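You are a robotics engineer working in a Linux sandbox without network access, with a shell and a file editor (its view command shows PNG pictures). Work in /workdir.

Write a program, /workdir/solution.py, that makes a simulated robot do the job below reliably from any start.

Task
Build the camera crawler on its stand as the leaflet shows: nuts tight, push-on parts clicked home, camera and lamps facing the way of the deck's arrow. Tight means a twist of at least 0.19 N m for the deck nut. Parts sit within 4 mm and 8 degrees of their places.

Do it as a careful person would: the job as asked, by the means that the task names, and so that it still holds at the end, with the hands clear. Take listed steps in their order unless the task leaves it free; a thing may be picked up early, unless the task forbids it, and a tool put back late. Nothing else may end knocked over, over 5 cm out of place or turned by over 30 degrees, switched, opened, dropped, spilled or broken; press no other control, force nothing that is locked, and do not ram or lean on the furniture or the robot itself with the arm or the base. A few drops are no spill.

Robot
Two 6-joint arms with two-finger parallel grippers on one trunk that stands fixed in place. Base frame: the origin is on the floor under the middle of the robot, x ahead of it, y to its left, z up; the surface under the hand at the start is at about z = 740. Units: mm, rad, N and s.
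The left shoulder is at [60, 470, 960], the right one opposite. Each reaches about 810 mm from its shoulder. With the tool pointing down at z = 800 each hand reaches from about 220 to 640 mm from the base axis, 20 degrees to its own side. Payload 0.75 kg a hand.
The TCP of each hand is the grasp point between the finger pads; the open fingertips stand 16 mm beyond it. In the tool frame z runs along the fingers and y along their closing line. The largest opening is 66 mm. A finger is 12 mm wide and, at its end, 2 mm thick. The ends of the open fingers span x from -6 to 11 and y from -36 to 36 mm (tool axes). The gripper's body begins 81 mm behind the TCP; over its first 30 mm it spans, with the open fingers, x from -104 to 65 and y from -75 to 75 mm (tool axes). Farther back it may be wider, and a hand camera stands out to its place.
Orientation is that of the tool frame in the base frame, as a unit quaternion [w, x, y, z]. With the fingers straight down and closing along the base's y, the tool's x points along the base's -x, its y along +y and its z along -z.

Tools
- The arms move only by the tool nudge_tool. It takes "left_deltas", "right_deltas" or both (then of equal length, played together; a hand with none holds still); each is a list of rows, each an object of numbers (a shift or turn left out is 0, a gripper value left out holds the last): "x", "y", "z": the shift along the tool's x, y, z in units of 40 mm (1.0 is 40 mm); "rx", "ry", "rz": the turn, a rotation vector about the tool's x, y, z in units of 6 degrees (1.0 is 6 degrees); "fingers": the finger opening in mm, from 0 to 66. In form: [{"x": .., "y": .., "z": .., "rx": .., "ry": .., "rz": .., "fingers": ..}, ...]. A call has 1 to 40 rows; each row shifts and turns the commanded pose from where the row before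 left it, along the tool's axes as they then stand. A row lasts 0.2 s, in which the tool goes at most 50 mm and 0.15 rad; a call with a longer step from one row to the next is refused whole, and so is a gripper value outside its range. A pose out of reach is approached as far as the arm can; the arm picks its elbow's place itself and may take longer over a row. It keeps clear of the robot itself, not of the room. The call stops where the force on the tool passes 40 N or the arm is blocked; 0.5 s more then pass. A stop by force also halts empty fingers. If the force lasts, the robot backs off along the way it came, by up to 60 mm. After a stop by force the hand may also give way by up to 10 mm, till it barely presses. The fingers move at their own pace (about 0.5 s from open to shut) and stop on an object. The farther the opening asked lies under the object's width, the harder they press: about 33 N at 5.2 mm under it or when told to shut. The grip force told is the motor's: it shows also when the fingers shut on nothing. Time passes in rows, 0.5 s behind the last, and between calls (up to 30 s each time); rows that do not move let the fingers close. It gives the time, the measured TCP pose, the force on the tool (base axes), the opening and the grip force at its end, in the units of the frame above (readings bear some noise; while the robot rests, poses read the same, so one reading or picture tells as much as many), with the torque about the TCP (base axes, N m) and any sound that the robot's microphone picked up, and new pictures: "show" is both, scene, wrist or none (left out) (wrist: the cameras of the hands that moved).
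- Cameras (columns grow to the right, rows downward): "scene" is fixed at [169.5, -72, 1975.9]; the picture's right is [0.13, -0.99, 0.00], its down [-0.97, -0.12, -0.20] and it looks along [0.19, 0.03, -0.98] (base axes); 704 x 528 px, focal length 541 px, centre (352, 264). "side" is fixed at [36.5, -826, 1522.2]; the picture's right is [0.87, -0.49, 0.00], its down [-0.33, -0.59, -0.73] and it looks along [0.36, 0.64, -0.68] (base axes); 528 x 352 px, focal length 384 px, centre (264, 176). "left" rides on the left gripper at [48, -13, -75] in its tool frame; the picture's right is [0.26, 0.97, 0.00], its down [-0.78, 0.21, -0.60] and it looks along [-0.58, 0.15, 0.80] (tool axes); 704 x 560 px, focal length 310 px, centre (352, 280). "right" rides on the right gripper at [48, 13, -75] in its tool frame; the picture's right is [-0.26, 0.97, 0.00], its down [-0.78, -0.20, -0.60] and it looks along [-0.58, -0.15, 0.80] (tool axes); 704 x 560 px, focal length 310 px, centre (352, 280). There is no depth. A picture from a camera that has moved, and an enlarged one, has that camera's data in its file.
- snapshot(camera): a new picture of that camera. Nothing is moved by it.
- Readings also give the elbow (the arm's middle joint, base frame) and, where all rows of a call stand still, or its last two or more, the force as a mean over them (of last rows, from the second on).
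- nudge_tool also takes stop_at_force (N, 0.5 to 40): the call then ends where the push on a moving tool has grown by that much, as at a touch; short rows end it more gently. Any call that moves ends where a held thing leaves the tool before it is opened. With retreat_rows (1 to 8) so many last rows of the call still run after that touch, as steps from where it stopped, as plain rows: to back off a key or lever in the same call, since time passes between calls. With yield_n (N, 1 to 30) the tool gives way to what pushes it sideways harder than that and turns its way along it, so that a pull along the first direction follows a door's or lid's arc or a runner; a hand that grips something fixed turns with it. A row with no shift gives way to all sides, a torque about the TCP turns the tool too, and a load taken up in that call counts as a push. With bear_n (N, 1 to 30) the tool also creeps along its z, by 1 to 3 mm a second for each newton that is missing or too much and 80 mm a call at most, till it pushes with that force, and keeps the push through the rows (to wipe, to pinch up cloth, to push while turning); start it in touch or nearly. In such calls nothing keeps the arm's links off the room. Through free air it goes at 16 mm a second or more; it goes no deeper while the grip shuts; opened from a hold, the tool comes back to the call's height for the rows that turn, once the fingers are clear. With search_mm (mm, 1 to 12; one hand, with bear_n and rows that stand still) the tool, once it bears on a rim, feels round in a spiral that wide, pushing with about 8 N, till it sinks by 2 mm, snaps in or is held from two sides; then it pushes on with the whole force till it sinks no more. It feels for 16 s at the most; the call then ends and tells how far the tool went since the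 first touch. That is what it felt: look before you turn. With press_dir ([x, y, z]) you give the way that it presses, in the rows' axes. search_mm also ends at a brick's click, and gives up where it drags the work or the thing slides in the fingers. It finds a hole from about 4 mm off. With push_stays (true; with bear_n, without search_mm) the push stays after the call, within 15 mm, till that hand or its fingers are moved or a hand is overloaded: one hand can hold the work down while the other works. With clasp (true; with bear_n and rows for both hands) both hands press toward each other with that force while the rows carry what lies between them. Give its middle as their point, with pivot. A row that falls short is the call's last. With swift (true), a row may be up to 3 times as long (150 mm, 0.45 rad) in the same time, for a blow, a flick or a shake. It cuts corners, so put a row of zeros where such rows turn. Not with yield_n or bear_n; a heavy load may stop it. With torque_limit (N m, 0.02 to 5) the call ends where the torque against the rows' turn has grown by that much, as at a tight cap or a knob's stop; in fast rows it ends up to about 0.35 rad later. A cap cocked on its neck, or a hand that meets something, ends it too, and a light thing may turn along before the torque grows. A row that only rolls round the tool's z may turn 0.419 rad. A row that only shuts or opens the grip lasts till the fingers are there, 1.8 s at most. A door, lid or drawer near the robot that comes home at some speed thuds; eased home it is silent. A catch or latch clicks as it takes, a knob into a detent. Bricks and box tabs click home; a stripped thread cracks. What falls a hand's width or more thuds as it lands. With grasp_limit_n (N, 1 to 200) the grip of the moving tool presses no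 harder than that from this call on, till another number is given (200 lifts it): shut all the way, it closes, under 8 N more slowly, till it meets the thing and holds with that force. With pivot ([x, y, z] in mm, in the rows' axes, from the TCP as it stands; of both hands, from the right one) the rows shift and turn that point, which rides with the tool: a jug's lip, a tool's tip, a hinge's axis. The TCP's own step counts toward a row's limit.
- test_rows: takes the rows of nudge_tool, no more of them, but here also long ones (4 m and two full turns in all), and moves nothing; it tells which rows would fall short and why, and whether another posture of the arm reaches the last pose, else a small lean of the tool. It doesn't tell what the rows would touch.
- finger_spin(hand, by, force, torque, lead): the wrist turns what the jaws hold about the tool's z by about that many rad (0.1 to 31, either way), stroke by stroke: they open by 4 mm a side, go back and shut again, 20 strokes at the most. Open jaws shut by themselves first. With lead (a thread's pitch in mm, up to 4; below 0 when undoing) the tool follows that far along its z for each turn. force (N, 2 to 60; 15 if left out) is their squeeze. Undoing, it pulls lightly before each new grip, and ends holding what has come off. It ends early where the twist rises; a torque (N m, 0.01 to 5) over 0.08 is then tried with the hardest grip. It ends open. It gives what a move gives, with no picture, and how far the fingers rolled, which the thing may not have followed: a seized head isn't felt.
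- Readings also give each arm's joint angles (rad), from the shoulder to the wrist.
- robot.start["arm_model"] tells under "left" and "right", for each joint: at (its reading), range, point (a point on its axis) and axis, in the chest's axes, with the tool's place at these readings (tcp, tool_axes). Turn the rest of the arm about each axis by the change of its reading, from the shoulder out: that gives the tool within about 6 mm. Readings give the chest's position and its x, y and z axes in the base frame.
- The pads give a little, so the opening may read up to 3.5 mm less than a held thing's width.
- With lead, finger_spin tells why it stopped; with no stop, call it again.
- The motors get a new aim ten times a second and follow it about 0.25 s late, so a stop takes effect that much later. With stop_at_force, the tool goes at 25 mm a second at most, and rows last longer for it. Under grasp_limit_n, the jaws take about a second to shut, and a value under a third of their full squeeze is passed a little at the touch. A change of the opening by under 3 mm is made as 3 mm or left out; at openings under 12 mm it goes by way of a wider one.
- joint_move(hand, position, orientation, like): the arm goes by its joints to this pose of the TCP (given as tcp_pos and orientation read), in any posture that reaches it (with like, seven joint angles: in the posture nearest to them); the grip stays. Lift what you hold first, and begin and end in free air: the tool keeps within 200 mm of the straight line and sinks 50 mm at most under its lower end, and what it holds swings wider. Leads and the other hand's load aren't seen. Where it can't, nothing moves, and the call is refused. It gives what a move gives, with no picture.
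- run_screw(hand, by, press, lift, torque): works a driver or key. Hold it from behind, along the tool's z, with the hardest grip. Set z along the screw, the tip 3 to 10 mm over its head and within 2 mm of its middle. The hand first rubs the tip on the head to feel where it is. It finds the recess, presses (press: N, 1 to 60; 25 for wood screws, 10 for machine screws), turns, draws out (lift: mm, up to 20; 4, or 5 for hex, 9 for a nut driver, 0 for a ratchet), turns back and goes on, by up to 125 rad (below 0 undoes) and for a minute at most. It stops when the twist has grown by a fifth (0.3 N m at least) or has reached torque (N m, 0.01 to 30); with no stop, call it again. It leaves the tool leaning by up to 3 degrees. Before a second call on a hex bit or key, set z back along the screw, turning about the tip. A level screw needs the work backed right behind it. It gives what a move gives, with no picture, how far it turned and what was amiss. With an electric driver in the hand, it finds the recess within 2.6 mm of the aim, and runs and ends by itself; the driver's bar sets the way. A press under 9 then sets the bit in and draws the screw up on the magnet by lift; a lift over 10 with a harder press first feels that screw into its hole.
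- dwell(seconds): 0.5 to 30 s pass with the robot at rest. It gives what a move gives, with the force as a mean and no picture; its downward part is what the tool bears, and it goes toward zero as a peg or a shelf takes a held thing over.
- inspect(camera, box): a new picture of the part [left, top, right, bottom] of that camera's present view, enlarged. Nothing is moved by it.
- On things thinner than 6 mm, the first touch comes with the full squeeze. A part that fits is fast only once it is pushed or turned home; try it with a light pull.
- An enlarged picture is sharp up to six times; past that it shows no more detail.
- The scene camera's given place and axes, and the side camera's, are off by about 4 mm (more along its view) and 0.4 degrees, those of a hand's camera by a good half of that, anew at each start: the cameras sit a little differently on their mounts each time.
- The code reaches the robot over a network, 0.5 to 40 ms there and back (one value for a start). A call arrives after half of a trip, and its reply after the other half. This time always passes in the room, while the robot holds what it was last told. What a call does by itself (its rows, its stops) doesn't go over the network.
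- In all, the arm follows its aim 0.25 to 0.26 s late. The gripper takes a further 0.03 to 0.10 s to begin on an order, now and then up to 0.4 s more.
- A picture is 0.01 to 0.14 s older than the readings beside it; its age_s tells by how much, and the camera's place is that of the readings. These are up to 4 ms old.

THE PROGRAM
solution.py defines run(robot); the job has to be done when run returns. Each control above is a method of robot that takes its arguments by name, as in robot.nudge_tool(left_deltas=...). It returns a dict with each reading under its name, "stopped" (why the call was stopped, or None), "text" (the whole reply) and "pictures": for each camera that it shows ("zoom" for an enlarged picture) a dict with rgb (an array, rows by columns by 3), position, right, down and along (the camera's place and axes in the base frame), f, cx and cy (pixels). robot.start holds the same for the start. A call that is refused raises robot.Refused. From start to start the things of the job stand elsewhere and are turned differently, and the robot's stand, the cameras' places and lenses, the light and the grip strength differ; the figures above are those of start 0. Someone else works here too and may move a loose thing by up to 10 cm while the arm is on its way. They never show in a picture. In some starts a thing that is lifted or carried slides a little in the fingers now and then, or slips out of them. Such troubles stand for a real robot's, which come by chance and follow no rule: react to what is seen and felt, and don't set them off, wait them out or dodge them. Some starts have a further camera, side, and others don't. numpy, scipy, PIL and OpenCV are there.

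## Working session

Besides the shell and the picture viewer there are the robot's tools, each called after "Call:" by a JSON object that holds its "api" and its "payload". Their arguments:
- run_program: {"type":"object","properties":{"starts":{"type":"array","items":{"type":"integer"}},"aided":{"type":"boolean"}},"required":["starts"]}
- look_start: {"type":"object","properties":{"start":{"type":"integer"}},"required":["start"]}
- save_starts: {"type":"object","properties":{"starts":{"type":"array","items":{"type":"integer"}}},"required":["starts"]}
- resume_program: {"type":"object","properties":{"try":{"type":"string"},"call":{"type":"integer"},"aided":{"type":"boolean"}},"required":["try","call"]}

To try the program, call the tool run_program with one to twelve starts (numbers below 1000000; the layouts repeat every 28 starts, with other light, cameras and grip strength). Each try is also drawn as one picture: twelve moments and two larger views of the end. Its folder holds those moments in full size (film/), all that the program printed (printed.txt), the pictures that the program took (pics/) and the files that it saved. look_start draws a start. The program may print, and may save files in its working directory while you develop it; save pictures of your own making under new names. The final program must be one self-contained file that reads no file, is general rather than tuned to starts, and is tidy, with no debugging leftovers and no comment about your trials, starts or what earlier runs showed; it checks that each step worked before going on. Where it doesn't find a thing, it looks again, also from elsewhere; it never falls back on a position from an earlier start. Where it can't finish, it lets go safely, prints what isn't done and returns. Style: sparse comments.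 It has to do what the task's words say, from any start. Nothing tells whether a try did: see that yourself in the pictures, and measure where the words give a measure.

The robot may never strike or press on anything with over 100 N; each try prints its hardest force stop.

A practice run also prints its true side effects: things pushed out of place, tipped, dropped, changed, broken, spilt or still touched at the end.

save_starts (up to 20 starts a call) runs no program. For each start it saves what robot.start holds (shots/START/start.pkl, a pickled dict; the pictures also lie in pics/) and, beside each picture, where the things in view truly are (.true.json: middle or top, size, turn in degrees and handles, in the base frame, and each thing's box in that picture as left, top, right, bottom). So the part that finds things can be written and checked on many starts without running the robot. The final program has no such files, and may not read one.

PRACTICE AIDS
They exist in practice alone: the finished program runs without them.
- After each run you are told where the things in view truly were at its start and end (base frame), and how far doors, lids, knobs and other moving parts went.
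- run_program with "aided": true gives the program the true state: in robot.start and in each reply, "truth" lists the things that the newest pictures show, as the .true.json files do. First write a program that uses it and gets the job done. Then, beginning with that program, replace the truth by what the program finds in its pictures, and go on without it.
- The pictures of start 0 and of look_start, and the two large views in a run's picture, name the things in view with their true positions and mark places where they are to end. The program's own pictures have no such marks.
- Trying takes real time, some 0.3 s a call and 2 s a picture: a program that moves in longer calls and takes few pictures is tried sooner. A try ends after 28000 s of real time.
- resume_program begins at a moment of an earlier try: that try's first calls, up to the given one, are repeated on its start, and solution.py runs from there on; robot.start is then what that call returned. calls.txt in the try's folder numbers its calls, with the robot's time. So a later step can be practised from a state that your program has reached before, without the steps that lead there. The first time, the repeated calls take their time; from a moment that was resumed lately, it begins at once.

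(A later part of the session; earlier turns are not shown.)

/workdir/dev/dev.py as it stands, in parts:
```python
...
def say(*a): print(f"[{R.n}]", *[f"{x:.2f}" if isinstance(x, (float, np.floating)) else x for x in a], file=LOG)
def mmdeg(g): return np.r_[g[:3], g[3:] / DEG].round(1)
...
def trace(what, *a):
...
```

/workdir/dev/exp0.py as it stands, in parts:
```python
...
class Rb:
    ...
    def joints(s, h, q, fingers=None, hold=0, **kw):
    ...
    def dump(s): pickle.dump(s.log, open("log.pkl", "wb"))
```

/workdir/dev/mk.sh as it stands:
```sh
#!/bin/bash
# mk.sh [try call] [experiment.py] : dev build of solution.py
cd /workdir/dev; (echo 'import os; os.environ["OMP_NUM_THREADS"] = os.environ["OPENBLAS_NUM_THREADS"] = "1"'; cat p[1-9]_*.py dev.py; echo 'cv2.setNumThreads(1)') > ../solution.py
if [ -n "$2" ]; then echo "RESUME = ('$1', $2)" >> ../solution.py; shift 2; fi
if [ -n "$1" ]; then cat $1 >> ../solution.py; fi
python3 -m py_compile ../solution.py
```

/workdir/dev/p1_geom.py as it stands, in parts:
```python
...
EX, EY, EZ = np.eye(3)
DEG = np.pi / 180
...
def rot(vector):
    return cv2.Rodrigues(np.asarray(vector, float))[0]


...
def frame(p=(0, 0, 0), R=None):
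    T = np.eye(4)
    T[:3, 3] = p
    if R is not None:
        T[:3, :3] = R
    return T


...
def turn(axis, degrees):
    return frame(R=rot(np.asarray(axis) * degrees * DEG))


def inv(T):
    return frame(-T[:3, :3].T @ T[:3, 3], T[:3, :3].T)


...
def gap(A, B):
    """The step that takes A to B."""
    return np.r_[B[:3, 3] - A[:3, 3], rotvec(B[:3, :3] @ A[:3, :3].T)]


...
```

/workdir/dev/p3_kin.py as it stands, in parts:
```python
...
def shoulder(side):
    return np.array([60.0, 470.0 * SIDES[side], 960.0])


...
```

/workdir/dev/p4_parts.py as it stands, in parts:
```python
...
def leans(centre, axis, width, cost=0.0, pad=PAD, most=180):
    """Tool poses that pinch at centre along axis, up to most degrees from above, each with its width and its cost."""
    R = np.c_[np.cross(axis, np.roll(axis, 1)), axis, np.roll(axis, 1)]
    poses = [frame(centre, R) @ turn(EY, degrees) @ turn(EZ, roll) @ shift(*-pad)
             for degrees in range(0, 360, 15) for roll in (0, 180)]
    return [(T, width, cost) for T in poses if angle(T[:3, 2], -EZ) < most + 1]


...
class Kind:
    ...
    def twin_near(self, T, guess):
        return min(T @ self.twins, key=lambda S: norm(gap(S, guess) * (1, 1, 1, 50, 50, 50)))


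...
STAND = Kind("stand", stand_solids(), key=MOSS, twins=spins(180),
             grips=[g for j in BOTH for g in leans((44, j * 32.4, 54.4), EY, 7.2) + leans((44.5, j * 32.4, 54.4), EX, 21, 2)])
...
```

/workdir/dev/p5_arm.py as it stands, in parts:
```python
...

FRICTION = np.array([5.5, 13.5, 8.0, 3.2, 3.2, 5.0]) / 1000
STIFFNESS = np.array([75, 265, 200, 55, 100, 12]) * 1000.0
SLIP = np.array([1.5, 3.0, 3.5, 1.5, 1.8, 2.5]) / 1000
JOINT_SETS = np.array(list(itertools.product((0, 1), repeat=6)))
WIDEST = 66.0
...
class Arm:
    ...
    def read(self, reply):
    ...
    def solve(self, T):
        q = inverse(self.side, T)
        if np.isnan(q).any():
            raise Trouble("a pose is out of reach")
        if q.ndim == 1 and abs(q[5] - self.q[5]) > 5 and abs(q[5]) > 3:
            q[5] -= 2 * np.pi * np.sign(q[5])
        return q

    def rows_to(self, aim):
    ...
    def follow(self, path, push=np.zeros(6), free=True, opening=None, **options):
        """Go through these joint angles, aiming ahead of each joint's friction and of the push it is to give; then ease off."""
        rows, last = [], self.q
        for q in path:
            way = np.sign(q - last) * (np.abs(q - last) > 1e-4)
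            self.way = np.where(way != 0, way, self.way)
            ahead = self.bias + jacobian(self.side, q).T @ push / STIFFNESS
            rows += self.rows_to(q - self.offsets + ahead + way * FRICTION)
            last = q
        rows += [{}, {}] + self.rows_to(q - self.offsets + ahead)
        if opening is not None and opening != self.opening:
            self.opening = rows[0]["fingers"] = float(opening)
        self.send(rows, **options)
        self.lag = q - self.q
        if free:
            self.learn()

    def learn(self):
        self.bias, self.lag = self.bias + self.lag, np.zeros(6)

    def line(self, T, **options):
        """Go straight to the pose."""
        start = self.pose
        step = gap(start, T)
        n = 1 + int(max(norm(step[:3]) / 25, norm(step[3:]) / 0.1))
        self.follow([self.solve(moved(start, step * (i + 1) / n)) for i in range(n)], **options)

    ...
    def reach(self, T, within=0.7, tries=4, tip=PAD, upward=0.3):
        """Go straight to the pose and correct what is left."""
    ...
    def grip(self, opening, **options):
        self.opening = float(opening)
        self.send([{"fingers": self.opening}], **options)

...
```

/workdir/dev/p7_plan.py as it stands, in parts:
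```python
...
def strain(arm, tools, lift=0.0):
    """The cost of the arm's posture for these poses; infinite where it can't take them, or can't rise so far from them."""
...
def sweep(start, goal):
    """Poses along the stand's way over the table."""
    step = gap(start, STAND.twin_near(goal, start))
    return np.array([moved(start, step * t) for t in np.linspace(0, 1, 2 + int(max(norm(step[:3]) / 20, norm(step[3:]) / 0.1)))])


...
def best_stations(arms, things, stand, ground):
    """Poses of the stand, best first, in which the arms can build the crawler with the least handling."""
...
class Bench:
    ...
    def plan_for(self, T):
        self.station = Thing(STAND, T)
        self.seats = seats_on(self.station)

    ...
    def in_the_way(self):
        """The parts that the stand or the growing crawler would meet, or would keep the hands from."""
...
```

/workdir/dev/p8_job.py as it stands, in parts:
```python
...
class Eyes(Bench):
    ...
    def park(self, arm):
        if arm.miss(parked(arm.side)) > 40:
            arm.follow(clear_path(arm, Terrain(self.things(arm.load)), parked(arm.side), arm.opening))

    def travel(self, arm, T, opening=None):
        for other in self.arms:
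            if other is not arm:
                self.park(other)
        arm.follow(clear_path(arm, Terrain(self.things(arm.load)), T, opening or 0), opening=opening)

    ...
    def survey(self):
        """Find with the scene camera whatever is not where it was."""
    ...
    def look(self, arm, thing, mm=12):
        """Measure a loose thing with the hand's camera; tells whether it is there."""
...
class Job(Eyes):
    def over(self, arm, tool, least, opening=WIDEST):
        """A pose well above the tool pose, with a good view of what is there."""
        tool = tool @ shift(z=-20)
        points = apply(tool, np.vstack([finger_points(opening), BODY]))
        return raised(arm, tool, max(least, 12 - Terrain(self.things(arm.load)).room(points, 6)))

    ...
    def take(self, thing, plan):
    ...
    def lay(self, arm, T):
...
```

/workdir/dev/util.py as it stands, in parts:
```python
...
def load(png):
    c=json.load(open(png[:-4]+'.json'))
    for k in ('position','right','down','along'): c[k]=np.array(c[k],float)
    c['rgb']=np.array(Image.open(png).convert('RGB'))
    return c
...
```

Call:
{"api": "run_program", "payload": {"starts": [12]}}

```text
start 12: the program ran to its end; ended at 178 s after 99 calls; force stops 0; side effects: none; picture: runs/020_start12/film.png
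truly, at the start (base frame, mm): work stand middle [515.0, 44.0, 768.0], turned 174.0 degrees; crawler chassis middle [512.0, 469.0, 779.0], turned -111.0 degrees; drive wheel unit middle [479.0, -151.0, 787.0], turned -90.0 degrees; drive wheel unit middle [479.0, -239.0, 787.0], turned -90.0 degrees; drive wheel unit middle [569.0, -151.0, 787.0], turned -90.0 degrees; drive wheel unit middle [569.0, -239.0, 787.0], turned -90.0 degrees; battery pack middle [356.0, 345.0, 762.0], turned -98.0 degrees; crawler bumper middle [325.0, 56.0, 750.0], turned 95.0 degrees; crawler bumper middle [660.0, -437.0, 750.0], turned 85.0 degrees; crawler deck middle [500.0, 257.0, 769.0], turned -13.0 degrees; roll bar middle [467.0, -313.0, 799.0], turned 0.0 degrees; roll bar middle [467.0, -359.0, 799.0], turned 0.0 degrees; radio receiver middle [352.0, 168.0, 752.0], turned -91.0 degrees; mast camera middle [360.0, -429.0, 759.0], turned -162.0 degrees; deck nut middle [313.0, 5.0, 752.0], turned 124.0 degrees; deck nut middle [388.0, -311.0, 761.0], turned 70.0 degrees
truly, at the end (base frame, mm): work stand middle [515.0, 44.0, 768.0], turned 174.0 degrees; crawler chassis middle [512.0, 469.0, 779.0], turned -111.0 degrees; drive wheel unit middle [479.0, -151.0, 787.0], turned -90.0 degrees; drive wheel unit middle [479.0, -239.0, 787.0], turned -90.0 degrees; drive wheel unit middle [569.0, -151.0, 787.0], turned -90.0 degrees; drive wheel unit middle [569.0, -239.0, 787.0], turned -90.0 degrees; battery pack middle [356.0, 345.0, 762.0], turned -98.0 degrees; crawler bumper middle [325.0, 56.0, 750.0], turned 95.0 degrees; crawler bumper middle [660.0, -437.0, 750.0], turned 85.0 degrees; crawler deck middle [500.0, 257.0, 769.0], turned -13.0 degrees; roll bar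 middle [467.0, -313.0, 799.0], turned 0.0 degrees; roll bar middle [467.0, -359.0, 799.0], turned 0.0 degrees; radio receiver middle [352.0, 168.0, 752.0], turned -91.0 degrees; mast camera middle [360.0, -429.0, 759.0], turned -162.0 degrees; deck nut middle [313.0, 5.0, 752.0], turned 124.0 degrees; deck nut middle [388.0, -311.0, 761.0], turned 70.0 degrees
calls 99 real 44 cpu 2 filled 0
```

```bash
cd /workdir/runs; cat 020*/log.txt | cut -c1-100 | head -90
```

```text
[3] travel [ 1.8 -0.5  7.6  0.4 -1.5 -0.5]
[4] line [-0.6 -0.7  1.9 -0.6 -0.3  0.2]
[5]   trim [ 0.7  0.8 -2.6  0.2 -0.3 -0.1]
[6]   trim [-2.2  0.2 -2.8 -0.   0.6  0.2]
[7]   trim [ 0.2  1.2  0.4  0.4 -0.  -0.1]
[8]   trim [ 1.1 -1.1  0.6 -0.3 -0.2 -0.1]
[9]   down [-0.6  0.9 -1.4  0.4  0.4 -0.1]
[10]   down [-0.9  0.2 -0.8  0.4  0.7 -0.1]
[11]   down [ 1.2 -0.3  0.3  0.5  0.4 -0.1]
[12]   down [-1.2  0.2 -0.5  0.9  1.3  0. ]
[13] travel [ 1.3  0.2  0.9 -0.1  0.   0.2]
[14] line [ 0.1 -4.   4.2 -0.6 -0.4 -0.2]
[15]   trim [-0.4  0.9 -0.9  0.9  0.1  0.2]
[16]   trim [ 0.6 -1.1 -0.1  0.3 -0.2  0.3]
[17]   trim [-0.7  0.8 -1.9  0.8  0.1  0.2]
[18]   trim [-0.2 -0.7 -1.3  0.3  0.   0.2]
[19]   down [ 0.2  1.6 -2.2  1.4  0.1 -0.1]
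[20]   down [ 0.5 -2.   2.2  1.   0.8  0.4]
[21]   down [ 0.6 -0.6 -0.5  1.7  0.8 -0.1]
[22]   down [0.3 0.7 2.6 1.5 0.6 0.3]
[23] travel [ 1.4  1.7 -0.9 -0.3  0.1  0. ]
[24] line [ 0.1 -0.6  0.3 -0.  -0.2 -0. ]
[25]   trim [-0.8  1.8 -0.7  0.6  0.1  0.5]
[26]   trim [ 0.1 -1.1  1.2 -0.1 -0.4 -0.3]
[27]   trim [-0.2  1.   0.9  0.4 -0.2  0.2]
[28]   trim [ 0.1 -2.3  2.6 -0.5 -0.2  0.3]
[29]   down [ 0.5 -0.6  0.3  0.2 -0.2  0.2]
[30]   down [-0.8  0.1 -1.8  0.6  0.2  0.2]
[31]   down [ 1.4 -0.2  0.5  0.2 -0.6  0.2]
[32]   down [-1.3  1.  -2.3  0.7  0.3  0.3]
[33] travel [ 0.6 -1.8  0.1  0.2  0.2 -0.3]
[34] line [ 0.6  1.5  1.2 -0.1 -0.4  0.4]
[35]   trim [-0.4 -0.1 -1.8 -0.2 -0.  -0.4]
[36]   trim [-1.   0.4  1.2 -0.3 -0.1 -0. ]
[37]   trim [-0.3 -0.3 -2.5 -0.1 -0.  -0. ]
[38]   trim [ 1.4 -0.5  3.8 -0.8 -0.9 -0.1]
[39]   down [-0.7  0.7 -0.6 -0.4 -0.3  0.2]
[40]   down [ 0.7 -0.9  0.8 -0.5 -0.4 -0.3]
[41]   down [-1.5  1.5 -1.8  0.3  0.4  0.1]
[42]   down [ 0.8 -1.2 -0.   0.   0.  -0. ]
[43] travel [ 0.7  1.5 -2.   0.1  0.4  0. ]
[44] line [-0.3 -2.3 -0.  -0.2 -0.3 -0.3]
[45]   trim [-0.2  0.8 -0.4  0.6 -0.3 -0. ]
[46]   trim [ 0.3 -0.4 -0.4  0.2 -0.5  0.1]
[47]   trim [-0.8  0.2 -0.9  0.4 -0.1  0.1]
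[48]   trim [-0.1 -0.1  2.   0.  -0.3 -0. ]
[49]   down [-0.2  0.3  0.2  0.3 -0.3  0.1]
[50]   down [ 0.3 -0.5 -0.2  0.1 -0.4  0.1]
[51]   down [-0.1  0.8 -0.1  0.7 -0.2 -0. ]
[52]   down [-0.1 -0.9 -1.2  0.2 -0.2  0.2]
[54] travel [-4.7  1.1  5.2 -0.1 -1.1  0.1]
[55] line [ 2.  -1.4  0.2  0.2  0.2 -0.4]
[56]   trim [ 0.6 -0.2  0.2  0.4  0.4  0.3]
[57]   trim [0.4 0.1 0.1 0.5 0.5 0.3]
[58]   trim [ 0.4  0.  -0.1  0.4  0.5  0.3]
[59]   trim [-0.5 -0.5 -0.5  0.3  0.7  0.1]
[60]   down [1.3 1.5 2.5 0.7 0.5 0.1]
[61]   down [-0.4 -1.6 -2.7 -0.2  0.9  0.1]
[62]   down [0.8 1.1 0.9 0.4 0.8 0. ]
[63]   down [-0.1  0.3  0.6  0.1  1.   0.4]
[64] travel [-0.4 -1.  -2.7 -0.5  0.3 -0.1]
[65] line [ 1.1  1.5 -1.5  0.   0.  -0. ]
[66]   trim [-0.5  0.4  3.8  0.1 -0.1  0.1]
[67]   trim [-0.9 -1.   0.3 -0.4  0.3 -0.1]
[68]   trim [ 0.5  0.7  1.1  0.1 -0.1 -0. ]
[69]   trim [-0.5 -1.1  0.2 -0.5  0.2  0. ]
[70]   down [-0.2  0.4 -1.  -0.1  0.3 -0. ]
[71]   down [ 0.4  0.3  0.4 -0.4  0.4 -0. ]
[72]   down [ 0.  -0.3 -1.5 -0.8  0.5 -0.1]
[73]   down [ 1.4  1.3  1.9 -0.7  0.7 -0. ]
[74] travel [ 1.9 -0.3 -3.8 -0.4  0.3 -0.1]
[75] line [-2.1  1.2  1.6  0.1  0.1  0.1]
[76]   trim [ 0.1  0.2 -0.8 -0.3 -0.4 -0.1]
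[77]   down [-1.5 -2.3 -3.9 -1.2  0.2  0. ]
[78]   down [ 1.4  1.4  1.3 -0.8  0.3 -0.4]
[79]   down [-1.1  0.2  1.2 -0.9  0.5  0.2]
[80]   down [ 0.4 -0.5 -0.3 -0.8  0.1  0.1]
[81] travel [ 0.4  0.8  4.5  0.4 -0.5 -0.1]
[82] line [-0.5 -0.2  1.1  0.1 -0.1 -0.1]
[83]   trim [-0.3 -0.1  1.   0.1 -0.1 -0.1]
[84]   trim [-0.1  0.   1.1  0.1 -0.1 -0.1]
[85]   down [-0.2 -0.  -2.5  0.1 -0.2  0.3]
[86]   down [-0.1  0.1 -0.1 -0.3  0.4 -0.3]
[87]   down [ 0.3  0.7  0.7  0.2 -0.1  0.1]
[88]   down [ 0.2  0.3 -0.1  0.3 -0.4  0. ]
[89] travel [1.2 0.7 0.1 0.1 0.1 0.1]
[90] line [-0.6 -2.   1.6 -0.1  0.2 -0.1]
[91]   trim [-0.1  0.5 -1.   0.4  0.2 -0.2]
[92]   trim [ 0.5 -0.2 -1.3  0.  -0.   0. ]
[93]   trim [ 0.2 -0.  -1.3  0.1  0.2 -0. ]
```

```bash
cd /workdir/dev; cat > x.py <<'E'
def EXPERIMENT(job):
    rng = np.random.default_rng(1); out = []
    job.park(job.arms[0]); job.park(job.arms[1])
    for arm, p, tilt in ((job.arms[1], (380, -80, 960), 10),):
        o = np.array(p) - shoulder(arm.side)
        T = frame(p, rot(EZ * np.arctan2(o[1], o[0])) @ rot(EY * (np.pi - tilt * DEG))) @ turn(EZ, 40)
        q0 = arm.solve(T)
        def send(aims, holds=0):
            rows = [r for a in aims for r in arm.rows_to(a)] + [{}] * holds
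            arm.send(rows); out.append((arm.side, len(rows), np.array(aims), arm.joints.copy(), arm.reply["clock"], arm.reply[arm.side + "_joint angles"], arm.force))
        send([q0], 3)
        # one joint at a time: staircase up and down
        for k, st in ((2, 4), (4, 2.5), (1, 6)):
            a = q0.copy()
            for d in [1] * 8 + [-1] * 12 + [1] * 8:
                a = a + np.eye(6)[k] * d * st / 1000
                send([a], 1)
            send([q0], 1)
    pickle.dump(out, open("id.pkl", "wb"))
E
./mk.sh x.py
```

```text
(no output)
```

Call:
{"api": "run_program", "payload": {"starts": [12]}}

```text
start 12: the program ran to its end; ended at 91 s after 90 calls; force stops 0; side effects: none; picture: runs/021_start12/film.png
truly, at the start (base frame, mm): work stand middle [515.0, 44.0, 768.0], turned 174.0 degrees; crawler chassis middle [512.0, 469.0, 779.0], turned -111.0 degrees; drive wheel unit middle [479.0, -151.0, 787.0], turned -90.0 degrees; drive wheel unit middle [479.0, -239.0, 787.0], turned -90.0 degrees; drive wheel unit middle [569.0, -151.0, 787.0], turned -90.0 degrees; drive wheel unit middle [569.0, -239.0, 787.0], turned -90.0 degrees; battery pack middle [356.0, 345.0, 762.0], turned -98.0 degrees; crawler bumper middle [325.0, 56.0, 750.0], turned 95.0 degrees; crawler bumper middle [660.0, -437.0, 750.0], turned 85.0 degrees; crawler deck middle [500.0, 257.0, 769.0], turned -13.0 degrees; roll bar middle [467.0, -313.0, 799.0], turned 0.0 degrees; roll bar middle [467.0, -359.0, 799.0], turned 0.0 degrees; radio receiver middle [352.0, 168.0, 752.0], turned -91.0 degrees; mast camera middle [360.0, -429.0, 759.0], turned -162.0 degrees; deck nut middle [313.0, 5.0, 752.0], turned 124.0 degrees; deck nut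 middle [388.0, -311.0, 761.0], turned 70.0 degrees
truly, at the end (base frame, mm): work stand middle [515.0, 44.0, 768.0], turned 174.0 degrees; crawler chassis middle [512.0, 469.0, 779.0], turned -111.0 degrees; drive wheel unit middle [479.0, -151.0, 787.0], turned -90.0 degrees; drive wheel unit middle [479.0, -239.0, 787.0], turned -90.0 degrees; drive wheel unit middle [569.0, -151.0, 787.0], turned -90.0 degrees; drive wheel unit middle [569.0, -239.0, 787.0], turned -90.0 degrees; battery pack middle [356.0, 345.0, 762.0], turned -98.0 degrees; crawler bumper middle [325.0, 56.0, 750.0], turned 95.0 degrees; crawler bumper middle [660.0, -437.0, 750.0], turned 85.0 degrees; crawler deck middle [500.0, 257.0, 769.0], turned -13.0 degrees; roll bar middle [467.0, -313.0, 799.0], turned 0.0 degrees; roll bar middle [467.0, -359.0, 799.0], turned 0.0 degrees; radio receiver middle [352.0, 168.0, 752.0], turned -91.0 degrees; mast camera middle [360.0, -429.0, 759.0], turned -162.0 degrees; deck nut middle [313.0, 5.0, 752.0], turned 124.0 degrees; deck nut middle [388.0, -311.0, 761.0], turned 70.0 degrees
calls 90 real 24 cpu 1 filled 0
```

```bash
cd /workdir/dev; cat > t25.py <<'E'
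from lib import *
np.set_printoptions(precision=0, suppress=True, linewidth=220,formatter={'float':lambda x:f"{x:3.0f}"})
d = pickle.load(open(f"/workdir/runs/021_start12/id.pkl", "rb"))
a0=d[0][2][-1]; r0=np.delete(d[0][5],2)
for b in range(3):
    k=(2,4,1)[b]; D=d[1+29*b:29+29*b]
    print('aim ',np.array([(x[2][-1]-a0)[k]*1e3 for x in D]))
    for j in range(6): print('r',j,' ',np.array([(np.delete(x[5],2)-r0)[j]*1e3 for x in D]))
E
python3 t25.py
```

```text
aim  [  4   8  12  16  20  24  28  32  28  24  20  16  12   8   4   0  -4  -8 -12 -16 -12  -8  -4   0   4   8  12  16]
r 0   [  0   0   0   0   0   0   0   0   0   0   0   0   0   0   0   0   0   0   0   2   2   2   2   2   2   2   2   2]
r 1   [  0   0   3   3   3   3   5   5   5   5   7   7   7   7   7   7   7   7   7   7   7   7   7   7   7   7   7   7]
r 2   [  0   0   0   0   2   9   9  11  11  11  11   9   4   2  -1  -8 -12 -21 -21 -22 -22 -21 -19 -19 -12 -12  -3  -3]
r 3   [  0   0   0   0  -2  -2   1   0   0  -4  -4  -4  -4  -4   0   0   0   0   0   0   0   1   1   0   0  -2  -2  -4]
r 4   [ -5  -5  -2  -2  -2  -5   1   1   5   7   0   1   3   5   0   1   5   5   0   1  -4  -2  -5  -2  -5  -4  -5  -2]
r 5   [  2   2   2   2   2   2   2   2   2   2   2   2   2   2   2   2   2   2   2   2   2   2   2   2   2   2   3   3]
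aim  [  2   5   7  10  12  15  17  20  17  15  12  10   7   5   2   0  -2  -5  -7 -10  -7  -5  -2   0   2   5   7  10]
r 0   [  2   2   2   2   2   2   2   2   2   2   2   2   2   2   2   2   2   2   2   2   2   2   2   2   2   2   2   2]
r 1   [  9   9   9   9   9   9   9   9   9   9   9   9   9   9   9   9   9   9   9   9   9   9   9   9   9   9   9   9]
r 2   [ -3  -3  -5  -7  -7  -8  -8  -8  -8 -10 -10 -10 -10 -10 -10 -12 -12 -10 -10 -10 -10 -10 -10 -10 -10 -10 -10 -10]
r 3   [ -2  -2  -2  -2  -2   0   0   0   0   0   0   0   0   0   0   0   0   0   0   0   0   0   0   0   0   0   1   1]
r 4   [ -2  -2   8   7   7  19  19  19  19  19  15  12   8  10  10  10  -7  -9  -9  -9  -9  -9  -9  -2  -2  -2   5   5]
r 5   [  3   3   3   3   3   3   3   3   3   3   3   3   3   3   3   3   3   3   3   3   3   5   5   5   5   5   5   5]
aim  [  6  12  18  24  30  36  42  48  42  36  30  24  18  12   6   0  -6 -12 -18 -24 -18 -12  -6   0   6  12  18  24]
r 0   [  2   2   2   2   2   4   4   4   4   4   4   4   4   4   4   4   4   4   4   4   4   4   4   4   4   4   4   4]
r 1   [ 10  12  16  21  33  38  44  51  51  51  51  51  49  40  35  28  24  17   9   3   3   3   3   3   7  12  17  23]
r 2   [-10 -10 -10 -10 -10 -10 -10 -10 -10 -12 -12 -14 -14 -14 -14 -14 -14 -14 -14 -14 -14 -14 -14 -14 -14 -14 -14 -14]
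r 3   [  1   0   0  -2  -2  -2  -2   0  -2  -2   0   0   0  -2   0   1   1  -2   0   1   1   1  -2   0  -2  -2   0   0]
r 4   [ -2  -4  -4  -7   1  -2  -2  -2   0   3   1   3   3   0   0   3   5   3   3   1   5   0   0  -2  -2  -4  -2  -4]
r 5   [  3   5   5   5   5   5   5   5   5   5   5   5   5   5   5   5   5   5   5   5   5   5   5   5   5   5   5   5]
```

```bash
cd /workdir/dev; cat > x.py <<'E'
def EXPERIMENT(job):
    rng = np.random.default_rng(1); out = []
    job.park(job.arms[0]); job.park(job.arms[1])
    for arm, p, tilt in ((job.arms[1], (380, -80, 960), 10),):
        o = np.array(p) - shoulder(arm.side)
        T = frame(p, rot(EZ * np.arctan2(o[1], o[0])) @ rot(EY * (np.pi - tilt * DEG))) @ turn(EZ, 40)
        q0 = arm.solve(T)
        def send(rows, tag):
            arm.send(rows); say(tag, ((np.delete(arm.reply["right_joint angles"], 2) - q0) * 1e3).round().astype(int), mmdeg(gap(T, arm.pose)))
        send(arm.rows_to(q0) + [{}] * 3, "start")
        for i in range(8): send([{"z": 1e-4 * (-1) ** i}], "tiny")
        for i in range(8): send([{"z": 1e-2 * (-1) ** i}], "small")
        for i in range(6): send([{"z": -0.5}, {}, {"z": 0.5}], "same")
        for i in range(6): send([{"z": -0.5}, {}] + [{"z": 0.05}] * 10, "slow")
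        for i in range(6): send([{"z": -0.5}, {}] + [{"z": 0.25}] * 2 + [{"rz": 3}, {"rz": -3}], "roll")
E
sed -i 's/{"rz": 3}, {"rz": -3}/{"rz": 1}, {"rz": -1}/' x.py; ./mk.sh x.py
```

```text
(no output)
```

Call:
{"api": "run_program", "payload": {"starts": [12]}}

```text
start 12: the program ran to its end; ended at 56 s after 37 calls; force stops 0; side effects: none; picture: runs/022_start12/film.png
truly, at the start (base frame, mm): work stand middle [515.0, 44.0, 768.0], turned 174.0 degrees; crawler chassis middle [512.0, 469.0, 779.0], turned -111.0 degrees; drive wheel unit middle [479.0, -151.0, 787.0], turned -90.0 degrees; drive wheel unit middle [479.0, -239.0, 787.0], turned -90.0 degrees; drive wheel unit middle [569.0, -151.0, 787.0], turned -90.0 degrees; drive wheel unit middle [569.0, -239.0, 787.0], turned -90.0 degrees; battery pack middle [356.0, 345.0, 762.0], turned -98.0 degrees; crawler bumper middle [325.0, 56.0, 750.0], turned 95.0 degrees; crawler bumper middle [660.0, -437.0, 750.0], turned 85.0 degrees; crawler deck middle [500.0, 257.0, 769.0], turned -13.0 degrees; roll bar middle [467.0, -313.0, 799.0], turned 0.0 degrees; roll bar middle [467.0, -359.0, 799.0], turned 0.0 degrees; radio receiver middle [352.0, 168.0, 752.0], turned -91.0 degrees; mast camera middle [360.0, -429.0, 759.0], turned -162.0 degrees; deck nut middle [313.0, 5.0, 752.0], turned 124.0 degrees; deck nut middle [388.0, -311.0, 761.0], turned 70.0 degrees
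truly, at the end (base frame, mm): work stand middle [515.0, 44.0, 768.0], turned 174.0 degrees; crawler chassis middle [512.0, 469.0, 779.0], turned -111.0 degrees; drive wheel unit middle [479.0, -151.0, 787.0], turned -90.0 degrees; drive wheel unit middle [479.0, -239.0, 787.0], turned -90.0 degrees; drive wheel unit middle [569.0, -151.0, 787.0], turned -90.0 degrees; drive wheel unit middle [569.0, -239.0, 787.0], turned -90.0 degrees; battery pack middle [356.0, 345.0, 762.0], turned -98.0 degrees; crawler bumper middle [325.0, 56.0, 750.0], turned 95.0 degrees; crawler bumper middle [660.0, -437.0, 750.0], turned 85.0 degrees; crawler deck middle [500.0, 257.0, 769.0], turned -13.0 degrees; roll bar middle [467.0, -313.0, 799.0], turned 0.0 degrees; roll bar middle [467.0, -359.0, 799.0], turned 0.0 degrees; radio receiver middle [352.0, 168.0, 752.0], turned -91.0 degrees; mast camera middle [360.0, -429.0, 759.0], turned -162.0 degrees; deck nut middle [313.0, 5.0, 752.0], turned 124.0 degrees; deck nut middle [388.0, -311.0, 761.0], turned 70.0 degrees
calls 37 real 15 cpu 1 filled 0
```

```bash
cd /workdir/runs; cat 022*/log.txt | cut -c1-100
```

```text
[3] start [-1 -4  8 -3  6 -5] [-0.7 -3.  -0.1 -0.6  0.1  0.3]
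[4] tiny [-1 -4  8 -3  2 -3] [-0.4 -2.6  0.  -0.5 -0.   0.3]
[5] tiny [-1 -4  8 -3  2 -3] [-0.3 -2.5  0.  -0.5 -0.   0.3]
[6] tiny [-1 -4  6 -3  2 -3] [-0.3 -2.5  0.  -0.5 -0.   0.3]
[7] tiny [-1 -4  6 -3  2 -3] [-0.2 -2.4 -0.1 -0.5 -0.   0.3]
[8] tiny [-1 -4  6 -3  2 -3] [-0.2 -2.4 -0.1 -0.5 -0.   0.3]
[9] tiny [-1 -4  6 -3  2 -3] [-0.2 -2.3 -0.1 -0.5 -0.   0.3]
[10] tiny [-1 -4  6 -3  2 -3] [-0.1 -2.3 -0.1 -0.5 -0.   0.3]
[11] tiny [-1 -4  6 -3  2 -3] [-0.1 -2.3 -0.1 -0.5 -0.   0.3]
[12] small [-1 -4  6 -3  2 -3] [-0.1 -2.2 -0.1 -0.4 -0.   0.3]
[13] small [-1 -4  6 -3  2 -3] [-0.  -2.2 -0.1 -0.4 -0.   0.2]
[14] small [-1 -4  6 -3  2 -2] [-0.  -2.1 -0.1 -0.4 -0.   0.2]
[15] small [-1 -2  5 -3  2 -2] [ 0.1 -2.   0.  -0.4 -0.   0.2]
[16] small [-1 -2  5 -3  2 -2] [ 0.1 -2.   0.  -0.4 -0.   0.2]
[17] small [-1 -2  5 -3  2 -2] [ 0.2 -1.9  0.1 -0.4 -0.   0.2]
[18] small [-1 -2  5 -3  2  0] [ 0.2 -1.9  0.5 -0.3 -0.   0.1]
[19] small [-1 -2  5 -3  4  0] [ 0.1 -2.   0.5 -0.3 -0.   0.1]
[20] same [-1 -2 -8 -5  8  2] [ 1.7 -0.2  4.1  0.  -0.3 -0.2]
[21] same [  1  -2 -15  -5   9   2] [ 1.9  0.3  5.9  0.2 -0.4 -0.1]
[22] same [  1  -2 -18  -5  11   2] [ 2.2  0.7  6.4  0.2 -0.4 -0.1]
[23] same [  1   0 -13  -5   9   2] [ 2.1  0.3  4.9  0.  -0.3 -0.2]
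[24] same [ 1 -4 -8 -5  8  2] [ 1.7 -0.2  5.4  0.2 -0.4 -0.1]
[25] same [  1  -4 -11  -5   8   2] [ 1.8  0.4  5.9  0.2 -0.4 -0.1]
[26] slow [ 1 -4 -9 -5  6  2] [ 1.7  0.5  5.6  0.2 -0.4 -0.1]
[27] slow [ 1 -4 -9 -5  8  2] [ 1.7  0.4  5.   0.2 -0.4 -0.1]
[28] slow [  1  -4 -13  -5   9   2] [ 1.8  1.   6.1  0.2 -0.5  0.1]
[29] slow [ 1 -4 -9 -5  8  2] [ 1.4  0.4  5.   0.2 -0.4 -0.1]
[30] slow [  1  -4 -13  -5   9   2] [ 1.7  1.   6.   0.2 -0.5  0.1]
[31] slow [ 1 -4 -6 -5  6  2] [ 0.9  0.2  4.3  0.  -0.3  0.1]
[32] roll [ 3 -5 -2 -5  2 14] [ 0.8  0.1  4.   0.2 -0.3 -0.7]
[33] roll [ 3 -5 -4 -3  1 11] [ 1.   0.7  4.2  0.3 -0.4 -0.5]
[34] roll [ 3 -5 -1 -5 -3 12] [ 1.1  0.1  3.4  0.2 -0.5 -0.5]
[35] roll [ 3 -5 -4 -5 -1 14] [ 1.5  0.9  4.3  0.4 -0.5 -0.6]
[36] roll [ 3 -2 -2 -3 -3 11] [ 1.   0.9  2.6  0.2 -0.3 -0.5]
[37] roll [ 3 -4 -2 -5 -3 11] [ 1.5  1.   3.   0.2 -0.5 -0.5]
```

```bash
cd /workdir/dev
python3 - <<'E'
s=open('p5_arm.py').read()
s=s.replace("[5.5, 13.5, 8.0, 3.2, 3.2, 5.0]","[4.5, 13.5, 6.0, 3.0, 1.8, 5.0]").replace("[1.5, 3.0, 3.5, 1.5, 1.8, 2.5]","[1.6, 2.7, 3.0, 1.2, 1.8, 1.6]")
s=s.replace('''        self.lag = q - self.q
        if free:
            self.learn()

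    def learn(self):
        self.bias, self.lag = self.bias + self.lag, np.zeros(6)
''','''        self.lag = q - self.q
        if free:
            self.learn()

    def learn(self):
        self.bias, self.lag = self.bias + 0.5 * self.lag, np.zeros(6)
''')
open('p5_arm.py','w').write(s)
E
cat > x.py <<'E'
def EXPERIMENT(job):
    job.plan_for(next(best_stations(job.arms, job.loose, job.stand, job.ground)))
    job.survey()
    for _ in range(3):
        for thing in job.in_the_way():
            seats = [s for s in job.seats if s.kind is thing.kind]
            route = job.take(thing, lambda: job.route(thing, seats, (1, 2, 3)))
            job.lay(route.pick.arm, route.put.part)
            trace("checkpoint", job)
    stand = job.stand
    way = sweep(stand.T, job.station.T)
    best = []
    for arm in job.arms:
        for S in stand.T @ STAND.twins:
            for T, _, _ in leans((44.5, 0, 56.5), EY, 50, most=50):
                path = way @ inv(way[0]) @ S @ T
                best.append((strain(arm, path, 25).mean(), len(best), arm, path))
    cost, _, arm, path = min(best)
    say("drag", cost, arm.side, path[0], gap(way[0], way[-1]))
    before = stand.T
    job.travel(arm, job.over(arm, path[0], 60), WIDEST)
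    job.look(arm, stand)
    start = stand.T @ inv(before) @ path[0]
    arm.line(frame(30 * EZ) @ start, opening=36)
    arm.reach(frame(12 * EZ) @ start, 1.0)
    arm.reach(start, 1.0, upward=1)
    trace("checkpoint", job)
    pickle.dump((job.arms.index(arm), path), open("path.pkl", "wb"))
    arm.grip(66); arm.send([{}] * 3)
    say("width", arm.width, arm.reply[arm.side + "_finger_force"], mmdeg(gap(start, arm.pose)), arm.force)
    job.robot.snapshot(camera=arm.side)
    for tool in [*path[1:], path[-1], path[-1]]:
        arm.line(tool)
        say("drag", mmdeg(gap(tool, arm.pose)), arm.force, arm.width)
    job.robot.snapshot(camera=arm.side)
    stand.T = arm.pose @ inv(start) @ stand.T
    arm.bias[:] = 0
    arm.line(arm.pose, free=False)
    arm.grip(36)
    arm.line(frame(25 * EZ) @ arm.pose)
    job.travel(arm, job.over(arm, path[-1], 60), WIDEST)
    job.look(arm, stand, 20)
    say("left", mmdeg(gap(stand.T, STAND.twin_near(job.station.T, stand.T))))
    job.plan_for(STAND.twin_near(stand.T, job.station.T)); job.placed = True
    trace("checkpoint", job)
E
./mk.sh 017_start12 43 x.py
```

```text
(no output)
```

Call:
{"api": "resume_program", "payload": {"try": "017_start12", "call": 43}}

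```text
start 12: the program ran to its end; ended at 344 s after 112 calls; force stops 0; side effects: none; picture: runs/023_start12/film.png
truly, at the start (base frame, mm): work stand middle [515.0, 44.0, 768.0], turned 174.0 degrees; crawler chassis middle [512.0, 469.0, 779.0], turned -111.0 degrees; drive wheel unit middle [479.0, -151.0, 787.0], turned -90.0 degrees; drive wheel unit middle [479.0, -239.0, 787.0], turned -90.0 degrees; drive wheel unit middle [569.0, -151.0, 787.0], turned -90.0 degrees; drive wheel unit middle [569.0, -239.0, 787.0], turned -90.0 degrees; battery pack middle [356.0, 345.0, 762.0], turned -98.0 degrees; crawler bumper middle [325.0, 56.0, 750.0], turned 95.0 degrees; crawler bumper middle [660.0, -437.0, 750.0], turned 85.0 degrees; crawler deck middle [500.0, 257.0, 769.0], turned -13.0 degrees; roll bar middle [467.0, -313.0, 799.0], turned 0.0 degrees; roll bar middle [467.0, -359.0, 799.0], turned 0.0 degrees; radio receiver middle [352.0, 168.0, 752.0], turned -91.0 degrees; mast camera middle [360.0, -429.0, 759.0], turned -162.0 degrees; deck nut middle [313.0, 5.0, 752.0], turned 124.0 degrees; deck nut middle [388.0, -311.0, 761.0], turned 70.0 degrees
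truly, at the end (base frame, mm): work stand middle [494.0, 51.0, 768.0], turned 179.0 degrees; crawler chassis middle [512.0, 469.0, 779.0], turned -111.0 degrees; drive wheel unit middle [479.0, -151.0, 787.0], turned -90.0 degrees; drive wheel unit middle [479.0, -239.0, 787.0], turned -90.0 degrees; drive wheel unit middle [569.0, -151.0, 787.0], turned -90.0 degrees; drive wheel unit middle [569.0, -239.0, 787.0], turned -90.0 degrees; battery pack middle [380.0, 390.0, 762.0], turned -101.0 degrees; crawler bumper middle [489.0, 647.0, 750.0], turned 120.0 degrees; crawler bumper middle [660.0, -437.0, 750.0], turned 85.0 degrees; crawler deck middle [500.0, 257.0, 769.0], turned -13.0 degrees; roll bar middle [467.0, -313.0, 799.0], turned 0.0 degrees; roll bar middle [467.0, -359.0, 799.0], turned 0.0 degrees; radio receiver middle [352.0, 168.0, 752.0], turned -91.0 degrees; mast camera middle [360.0, -429.0, 759.0], turned -162.0 degrees; deck nut middle [333.0, -155.0, 761.0], turned 112.0 degrees; deck nut middle [388.0, -311.0, 761.0], turned 70.0 degrees
calls 155 real 99 cpu 28 filled 0
```

```bash
cd /workdir/runs; cat 023*/log.txt | cut -c1-170
```

```text
[43] station [340.   0.] 180.00 56.25 [387.31 291.56]
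[51] fit stays deck 0.60 619 [-0.5  0.4 -1.6 -0.3  0.1  0.1] at [501.9 257.2 755.5] 
[51] fit stays chassis 0.83 812 [-0.3 -0.2  0.8 -0.1 -0.3 -0. ] at [514.  468.7 750.5] 
[51] fit stays battery 0.03 109 [-2.7  1.5  0.6  0.2 -0.4  0.5] at [355.6 346.8 762.8] [0.6 0. ]
[51] fit stays receiver 0.73 71 [ 0.1 -0.   0.7 -1.1 -0.7 -0.1] at [354.2 168.4 752.7] [0.6 0.  0.  0. ]
[51] fit stays bumper 0.78 176 [ 0.7 -1.6 -3.3 -1.9 -0.1 -1.4] at [ 661.9 -439.3  736.8] [ 0.6 -0.5]
[51] fit stays bumper 0.82 141 [-0.5  0.2 -2.6 -0.6  0.3  0. ] at [326.   56.4 737.4] [0.6 0. ]
[51] fit stays wheel unit 0.45 284 [-1.6 -0.5 -3.3  0.4 -0.3 -0.3] at [ 496.6 -151.4  783.3] [ 0.6 -0.2  0.   0. ]
[51] fit stays wheel unit 0.46 316 [-1.8 -0.8 -2.5  2.2  0.8 -0.9] at [ 496.1 -239.2  784.1] [ 0.6 -0.3  0.   0. ]
[51] fit stays wheel unit 0.48 303 [ 0.1 -0.4 -3.2  0.3  0.4 -0. ] at [ 586.4 -151.4  783.4] [ 0.6 -0.2  0.   0. ]
[51] fit stays wheel unit 0.46 305 [ 0.2 -0.6 -3.3  0.4  0.4  0.2] at [ 586.3 -239.9  783.3] [ 0.6 -0.3  0.   0. ]
[51] fit stays lamp 0.69 91 [ 0.  -0.  -2.4 -3.5  0.1  0.8] at [493.2 -52.6 749.6] [0. 0.]
[51] fit stays lamp 0.51 115 [-0.  -0.2 -0.5  0.1  1.6  0. ] at [ 313.8 -323.4  760.1] [0. 0.]
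[51] fit stays mast camera 0.74 188 [-0.2 -0.5 -1.8  0.3  0.1 -0. ] at [ 378.5 -465.3  752.9] 
[51] fit stays roll bar 0.62 165 [-0.1 -0.4  0.3 -0.6  0.1  0.1] at [ 468.6 -359.7  749. ] 
[51] fit stays roll bar 0.67 160 [-0.2 -0.3  0.3 -0.5  0.1  0. ] at [ 468.6 -313.7  748.9] 
[51] fit stays antenna 0.71 38 [-0.5 -0.7  0.  -0.9  0.7  0. ] at [ 384.5 -137.3  748.6] 
[51] fit stays antenna 0.69 38 [-0.5 -0.8  0.  -1.   0.6  0. ] at [ 384.5 -187.4  748.6] 
[51] fit stays deck nut 0.86 89 [-0.9 -0.1 -1.1 -0.6  5.4  0. ] at [312.2   4.8 738.9] 
[51] fit stays deck nut 0.80 87 [-0.  -0.2 -0.9 -0.1 -0.3 -0. ] at [ 389.6 -311.7  747.8] 
[51] survey [('leaf', [761.0, 53.0, 867.0]), ('part', [447.0, -245.0, 755.0]), ('boar', [442.0, 372.0, 749.0]), ('stan', [517.0, 44.0, 768.0]), ('deck', [502.0, 257.0, 76
[53] fit look bumper 0.65 180 [-0.3  0.5 -0.4  0.3  0.2  0. ] at [326.1  56.7 739.7] [0.6 0. ]
[59] pinch 20.00 22 [-0.   0.   0.4  0.1 -0.   0.3]
[62] fit held bumper 0.72 128 [-0.4  0.3  0.7 -1.1 -1.4  0.4] at [328.   56.5 791.4] [1.6 0. ]
[64] fit held bumper 0.75 126 [ 0.1  0.  -0.  -0.1  0.3  0. ] at [485.4 639.9 760.8] [2.6 0. ]
[68]   lower 5 [-1.5 -2.3 -0.2 -0.2  0.5 -0.5] [-1.9 -0.3 -0.9]
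[69]   lower 2 [ 1.4 -1.2 -1.3 -0.1  0.1 -0.2] [ 6.6  3.3 -1.7]
[70]   lower -1 [-0.5 -1.6  0.5 -0.1  0.2 -0.1] [-3.1 -0.5 -1.9]
[71]   lower -4 [ 1.5 -1.   2.9  0.1 -0.4 -0. ] [-2.9 -0.9  0.4]
[75] CHECKPOINT 0 clock 208 real 42 cpu 20
[78] fit look lamp 0.65 101 [-0.3  0.7 -0.2  0.1  0.   0.2] at [492.9 -51.9 751.8] [0. 0.]
[80] fit look lamp 0.75 79 [ 0.1 -0.9 -0.1 -0.  -0.1 -0. ] at [493.  -52.8 751.6] [0. 0.]
[82] fit look lamp 0.62 96 [0.1 0.9 0.1 0.  0.1 0.3] at [493.1 -51.8 751.7] [ 0. -1.]
[90] pinch 26.80 29 [ 0.8  1.2 -1.9  0.4 -0.2 -0.1]
[93] fit held lamp 0.58 79 [-2.   0.4 -1.9  0.1 -0.9  0.3] at [494.9 -53.7 803. ] [ 0. -1.]
[95] fit held lamp 0.65 79 [-0.2 -0.   0.2 -0.1 -0.  -0.1] at [ 510.7 -426.4  785.1] [ 0. -1.]
[98]   lower 5 [-0.4  0.1 -1.3  0.1 -0.  -0.2] [ 0.3  0.6 -2.2]
[99]   lower 2 [-0.8  0.9 -0.7  0.1  0.1  0.4] [-3.5 -1.  -0.2]
[100]   lower -1 [ 0.7  0.3  0.8 -0.2  0.   0.4] [ 0.4  0.  -1. ]
[101]   lower -4 [ 2.1  0.5  3.7  0.2 -0.7 -0. ] [-1.4  0.   2.8]
[105] CHECKPOINT 0 clock 264 real 65 cpu 23
[107] fit look deck nut 0.85 79 [ 1.7 -0.5 -0.  -0.   0.1  0. ] at [314.8   4.4 740. ] 
[114] pinch 22.20 24.60 [ 0.8 -0.5  1.6  0.1 -0.2  0.1]
[117] fit held deck nut 0.67 62 [-0.6 -0.1  0.7  0.   0.1  1.4] at [315.5   2.3 789.3] 
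[119] fit held deck nut 0.72 63 [-0.1 -0.1  0.3 -0.1  0.1  0.4] at [ 334.9 -154.6  782.1] 
[121]   lower 5 [ 0.1 -0.2 -0.4  0.   0.1 -0.2] [ 0.4  0.7 -1.7]
[122]   lower 2 [ 0.9  0.9  0.3  0.2 -0.1  0. ] [ 2.9  2.9 -1.6]
[123]   lower -1 [-0.2 -0.   1.1 -0.1 -0.2 -0.4] [-2.6 -2.4 -1.2]
[124]   lower -4 [ 0.5  1.6  4.3  0.4 -0.3  0. ] [-1.6 -1.7  3.2]
[128] CHECKPOINT 0 clock 299 real 80 cpu 24
[128] drag 0.14 left [[  0.99  -0.1   -0.   469.22]
 [ -0.1   -0.99  -0.    48.9 ]
 [ -0.     0.    -1.   805.3 ]
 [  0.     0.     0.     1.  ]] [-177.02  -43.86    0.22    0.     -0.      0.1 ]
[131] fit look stand 0.40 239 [ 0.3 -0.3  0.3  0.1  0.1  0. ] at [517.3  43.5 740.1] 
[134] CHECKPOINT 0 clock 315 real 88 cpu 27
[136] width 52.60 0.00 [ 0.4 -0.2  1.4 -0.1 -0.1  0. ] [-0.2 -1.   1.3]
[138] drag [15.6  5.8  1.9 -0.8 -1.8  0.3] [ 4.7 -2.5 -9.9] 52.50
[139] drag [21.7 14.7  2.3 -0.2 -1.6  1.9] [ 6.9  3.  -5.5] 52.60
[140] drag [20.  20.   2.   0.7 -0.2  3.1] [12.3  3.2  0. ] 52.60
[141] drag [-31.  -18.6  -4.1   0.2   1.3  -2.9] [  6.7 -11.   -1.8] 66.00
[142] drag [-14.4  -5.6  -0.7   0.4   0.7  -1.2] [-1.7  1.5 -1.3] 66.00
[143] drag [-7.1 -4.3 -0.9  0.2  0.2 -0.9] [ 1.7 -3.  -0.6] 66.00
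[144] drag [-2.3 -2.1 -1.1  0.1  0.1 -0.1] [ 3.3 -3.4 -1.7] 66.00
[145] drag [-1.7 -0.8  1.  -0.1 -0.1 -0.5] [ 3.1 -3.9 -1.5] 66.00
[146] drag [-1.5  0.   1.  -0.1  0.1 -0.1] [ 0.7 -3.3 -2.3] 66.00
[147] drag [-0.7  0.5  0.8 -0.  -0.2  0.1] [ 2.1 -6.4 -0.3] 66.00
[148] drag [ 1.4  1.6 -0.6  0.2  0.2  0.1] [-0.1  2.6 -1.3] 66.00
[149] drag [ 0.9  1.3  0.   0.2 -0.   0.1] [-0.2 -0.2 -0.2] 66.00
[155] fit look stand 0.07 280 [-13.7 -13.3  -0.   -0.2   0.    0.1] at [327.2 -11.8 740. ] 
[155] left [-0.9 -1.6 -0.  -0.2  0.  -0.1]
[155] CHECKPOINT 0 clock 344 real 99 cpu 28
```

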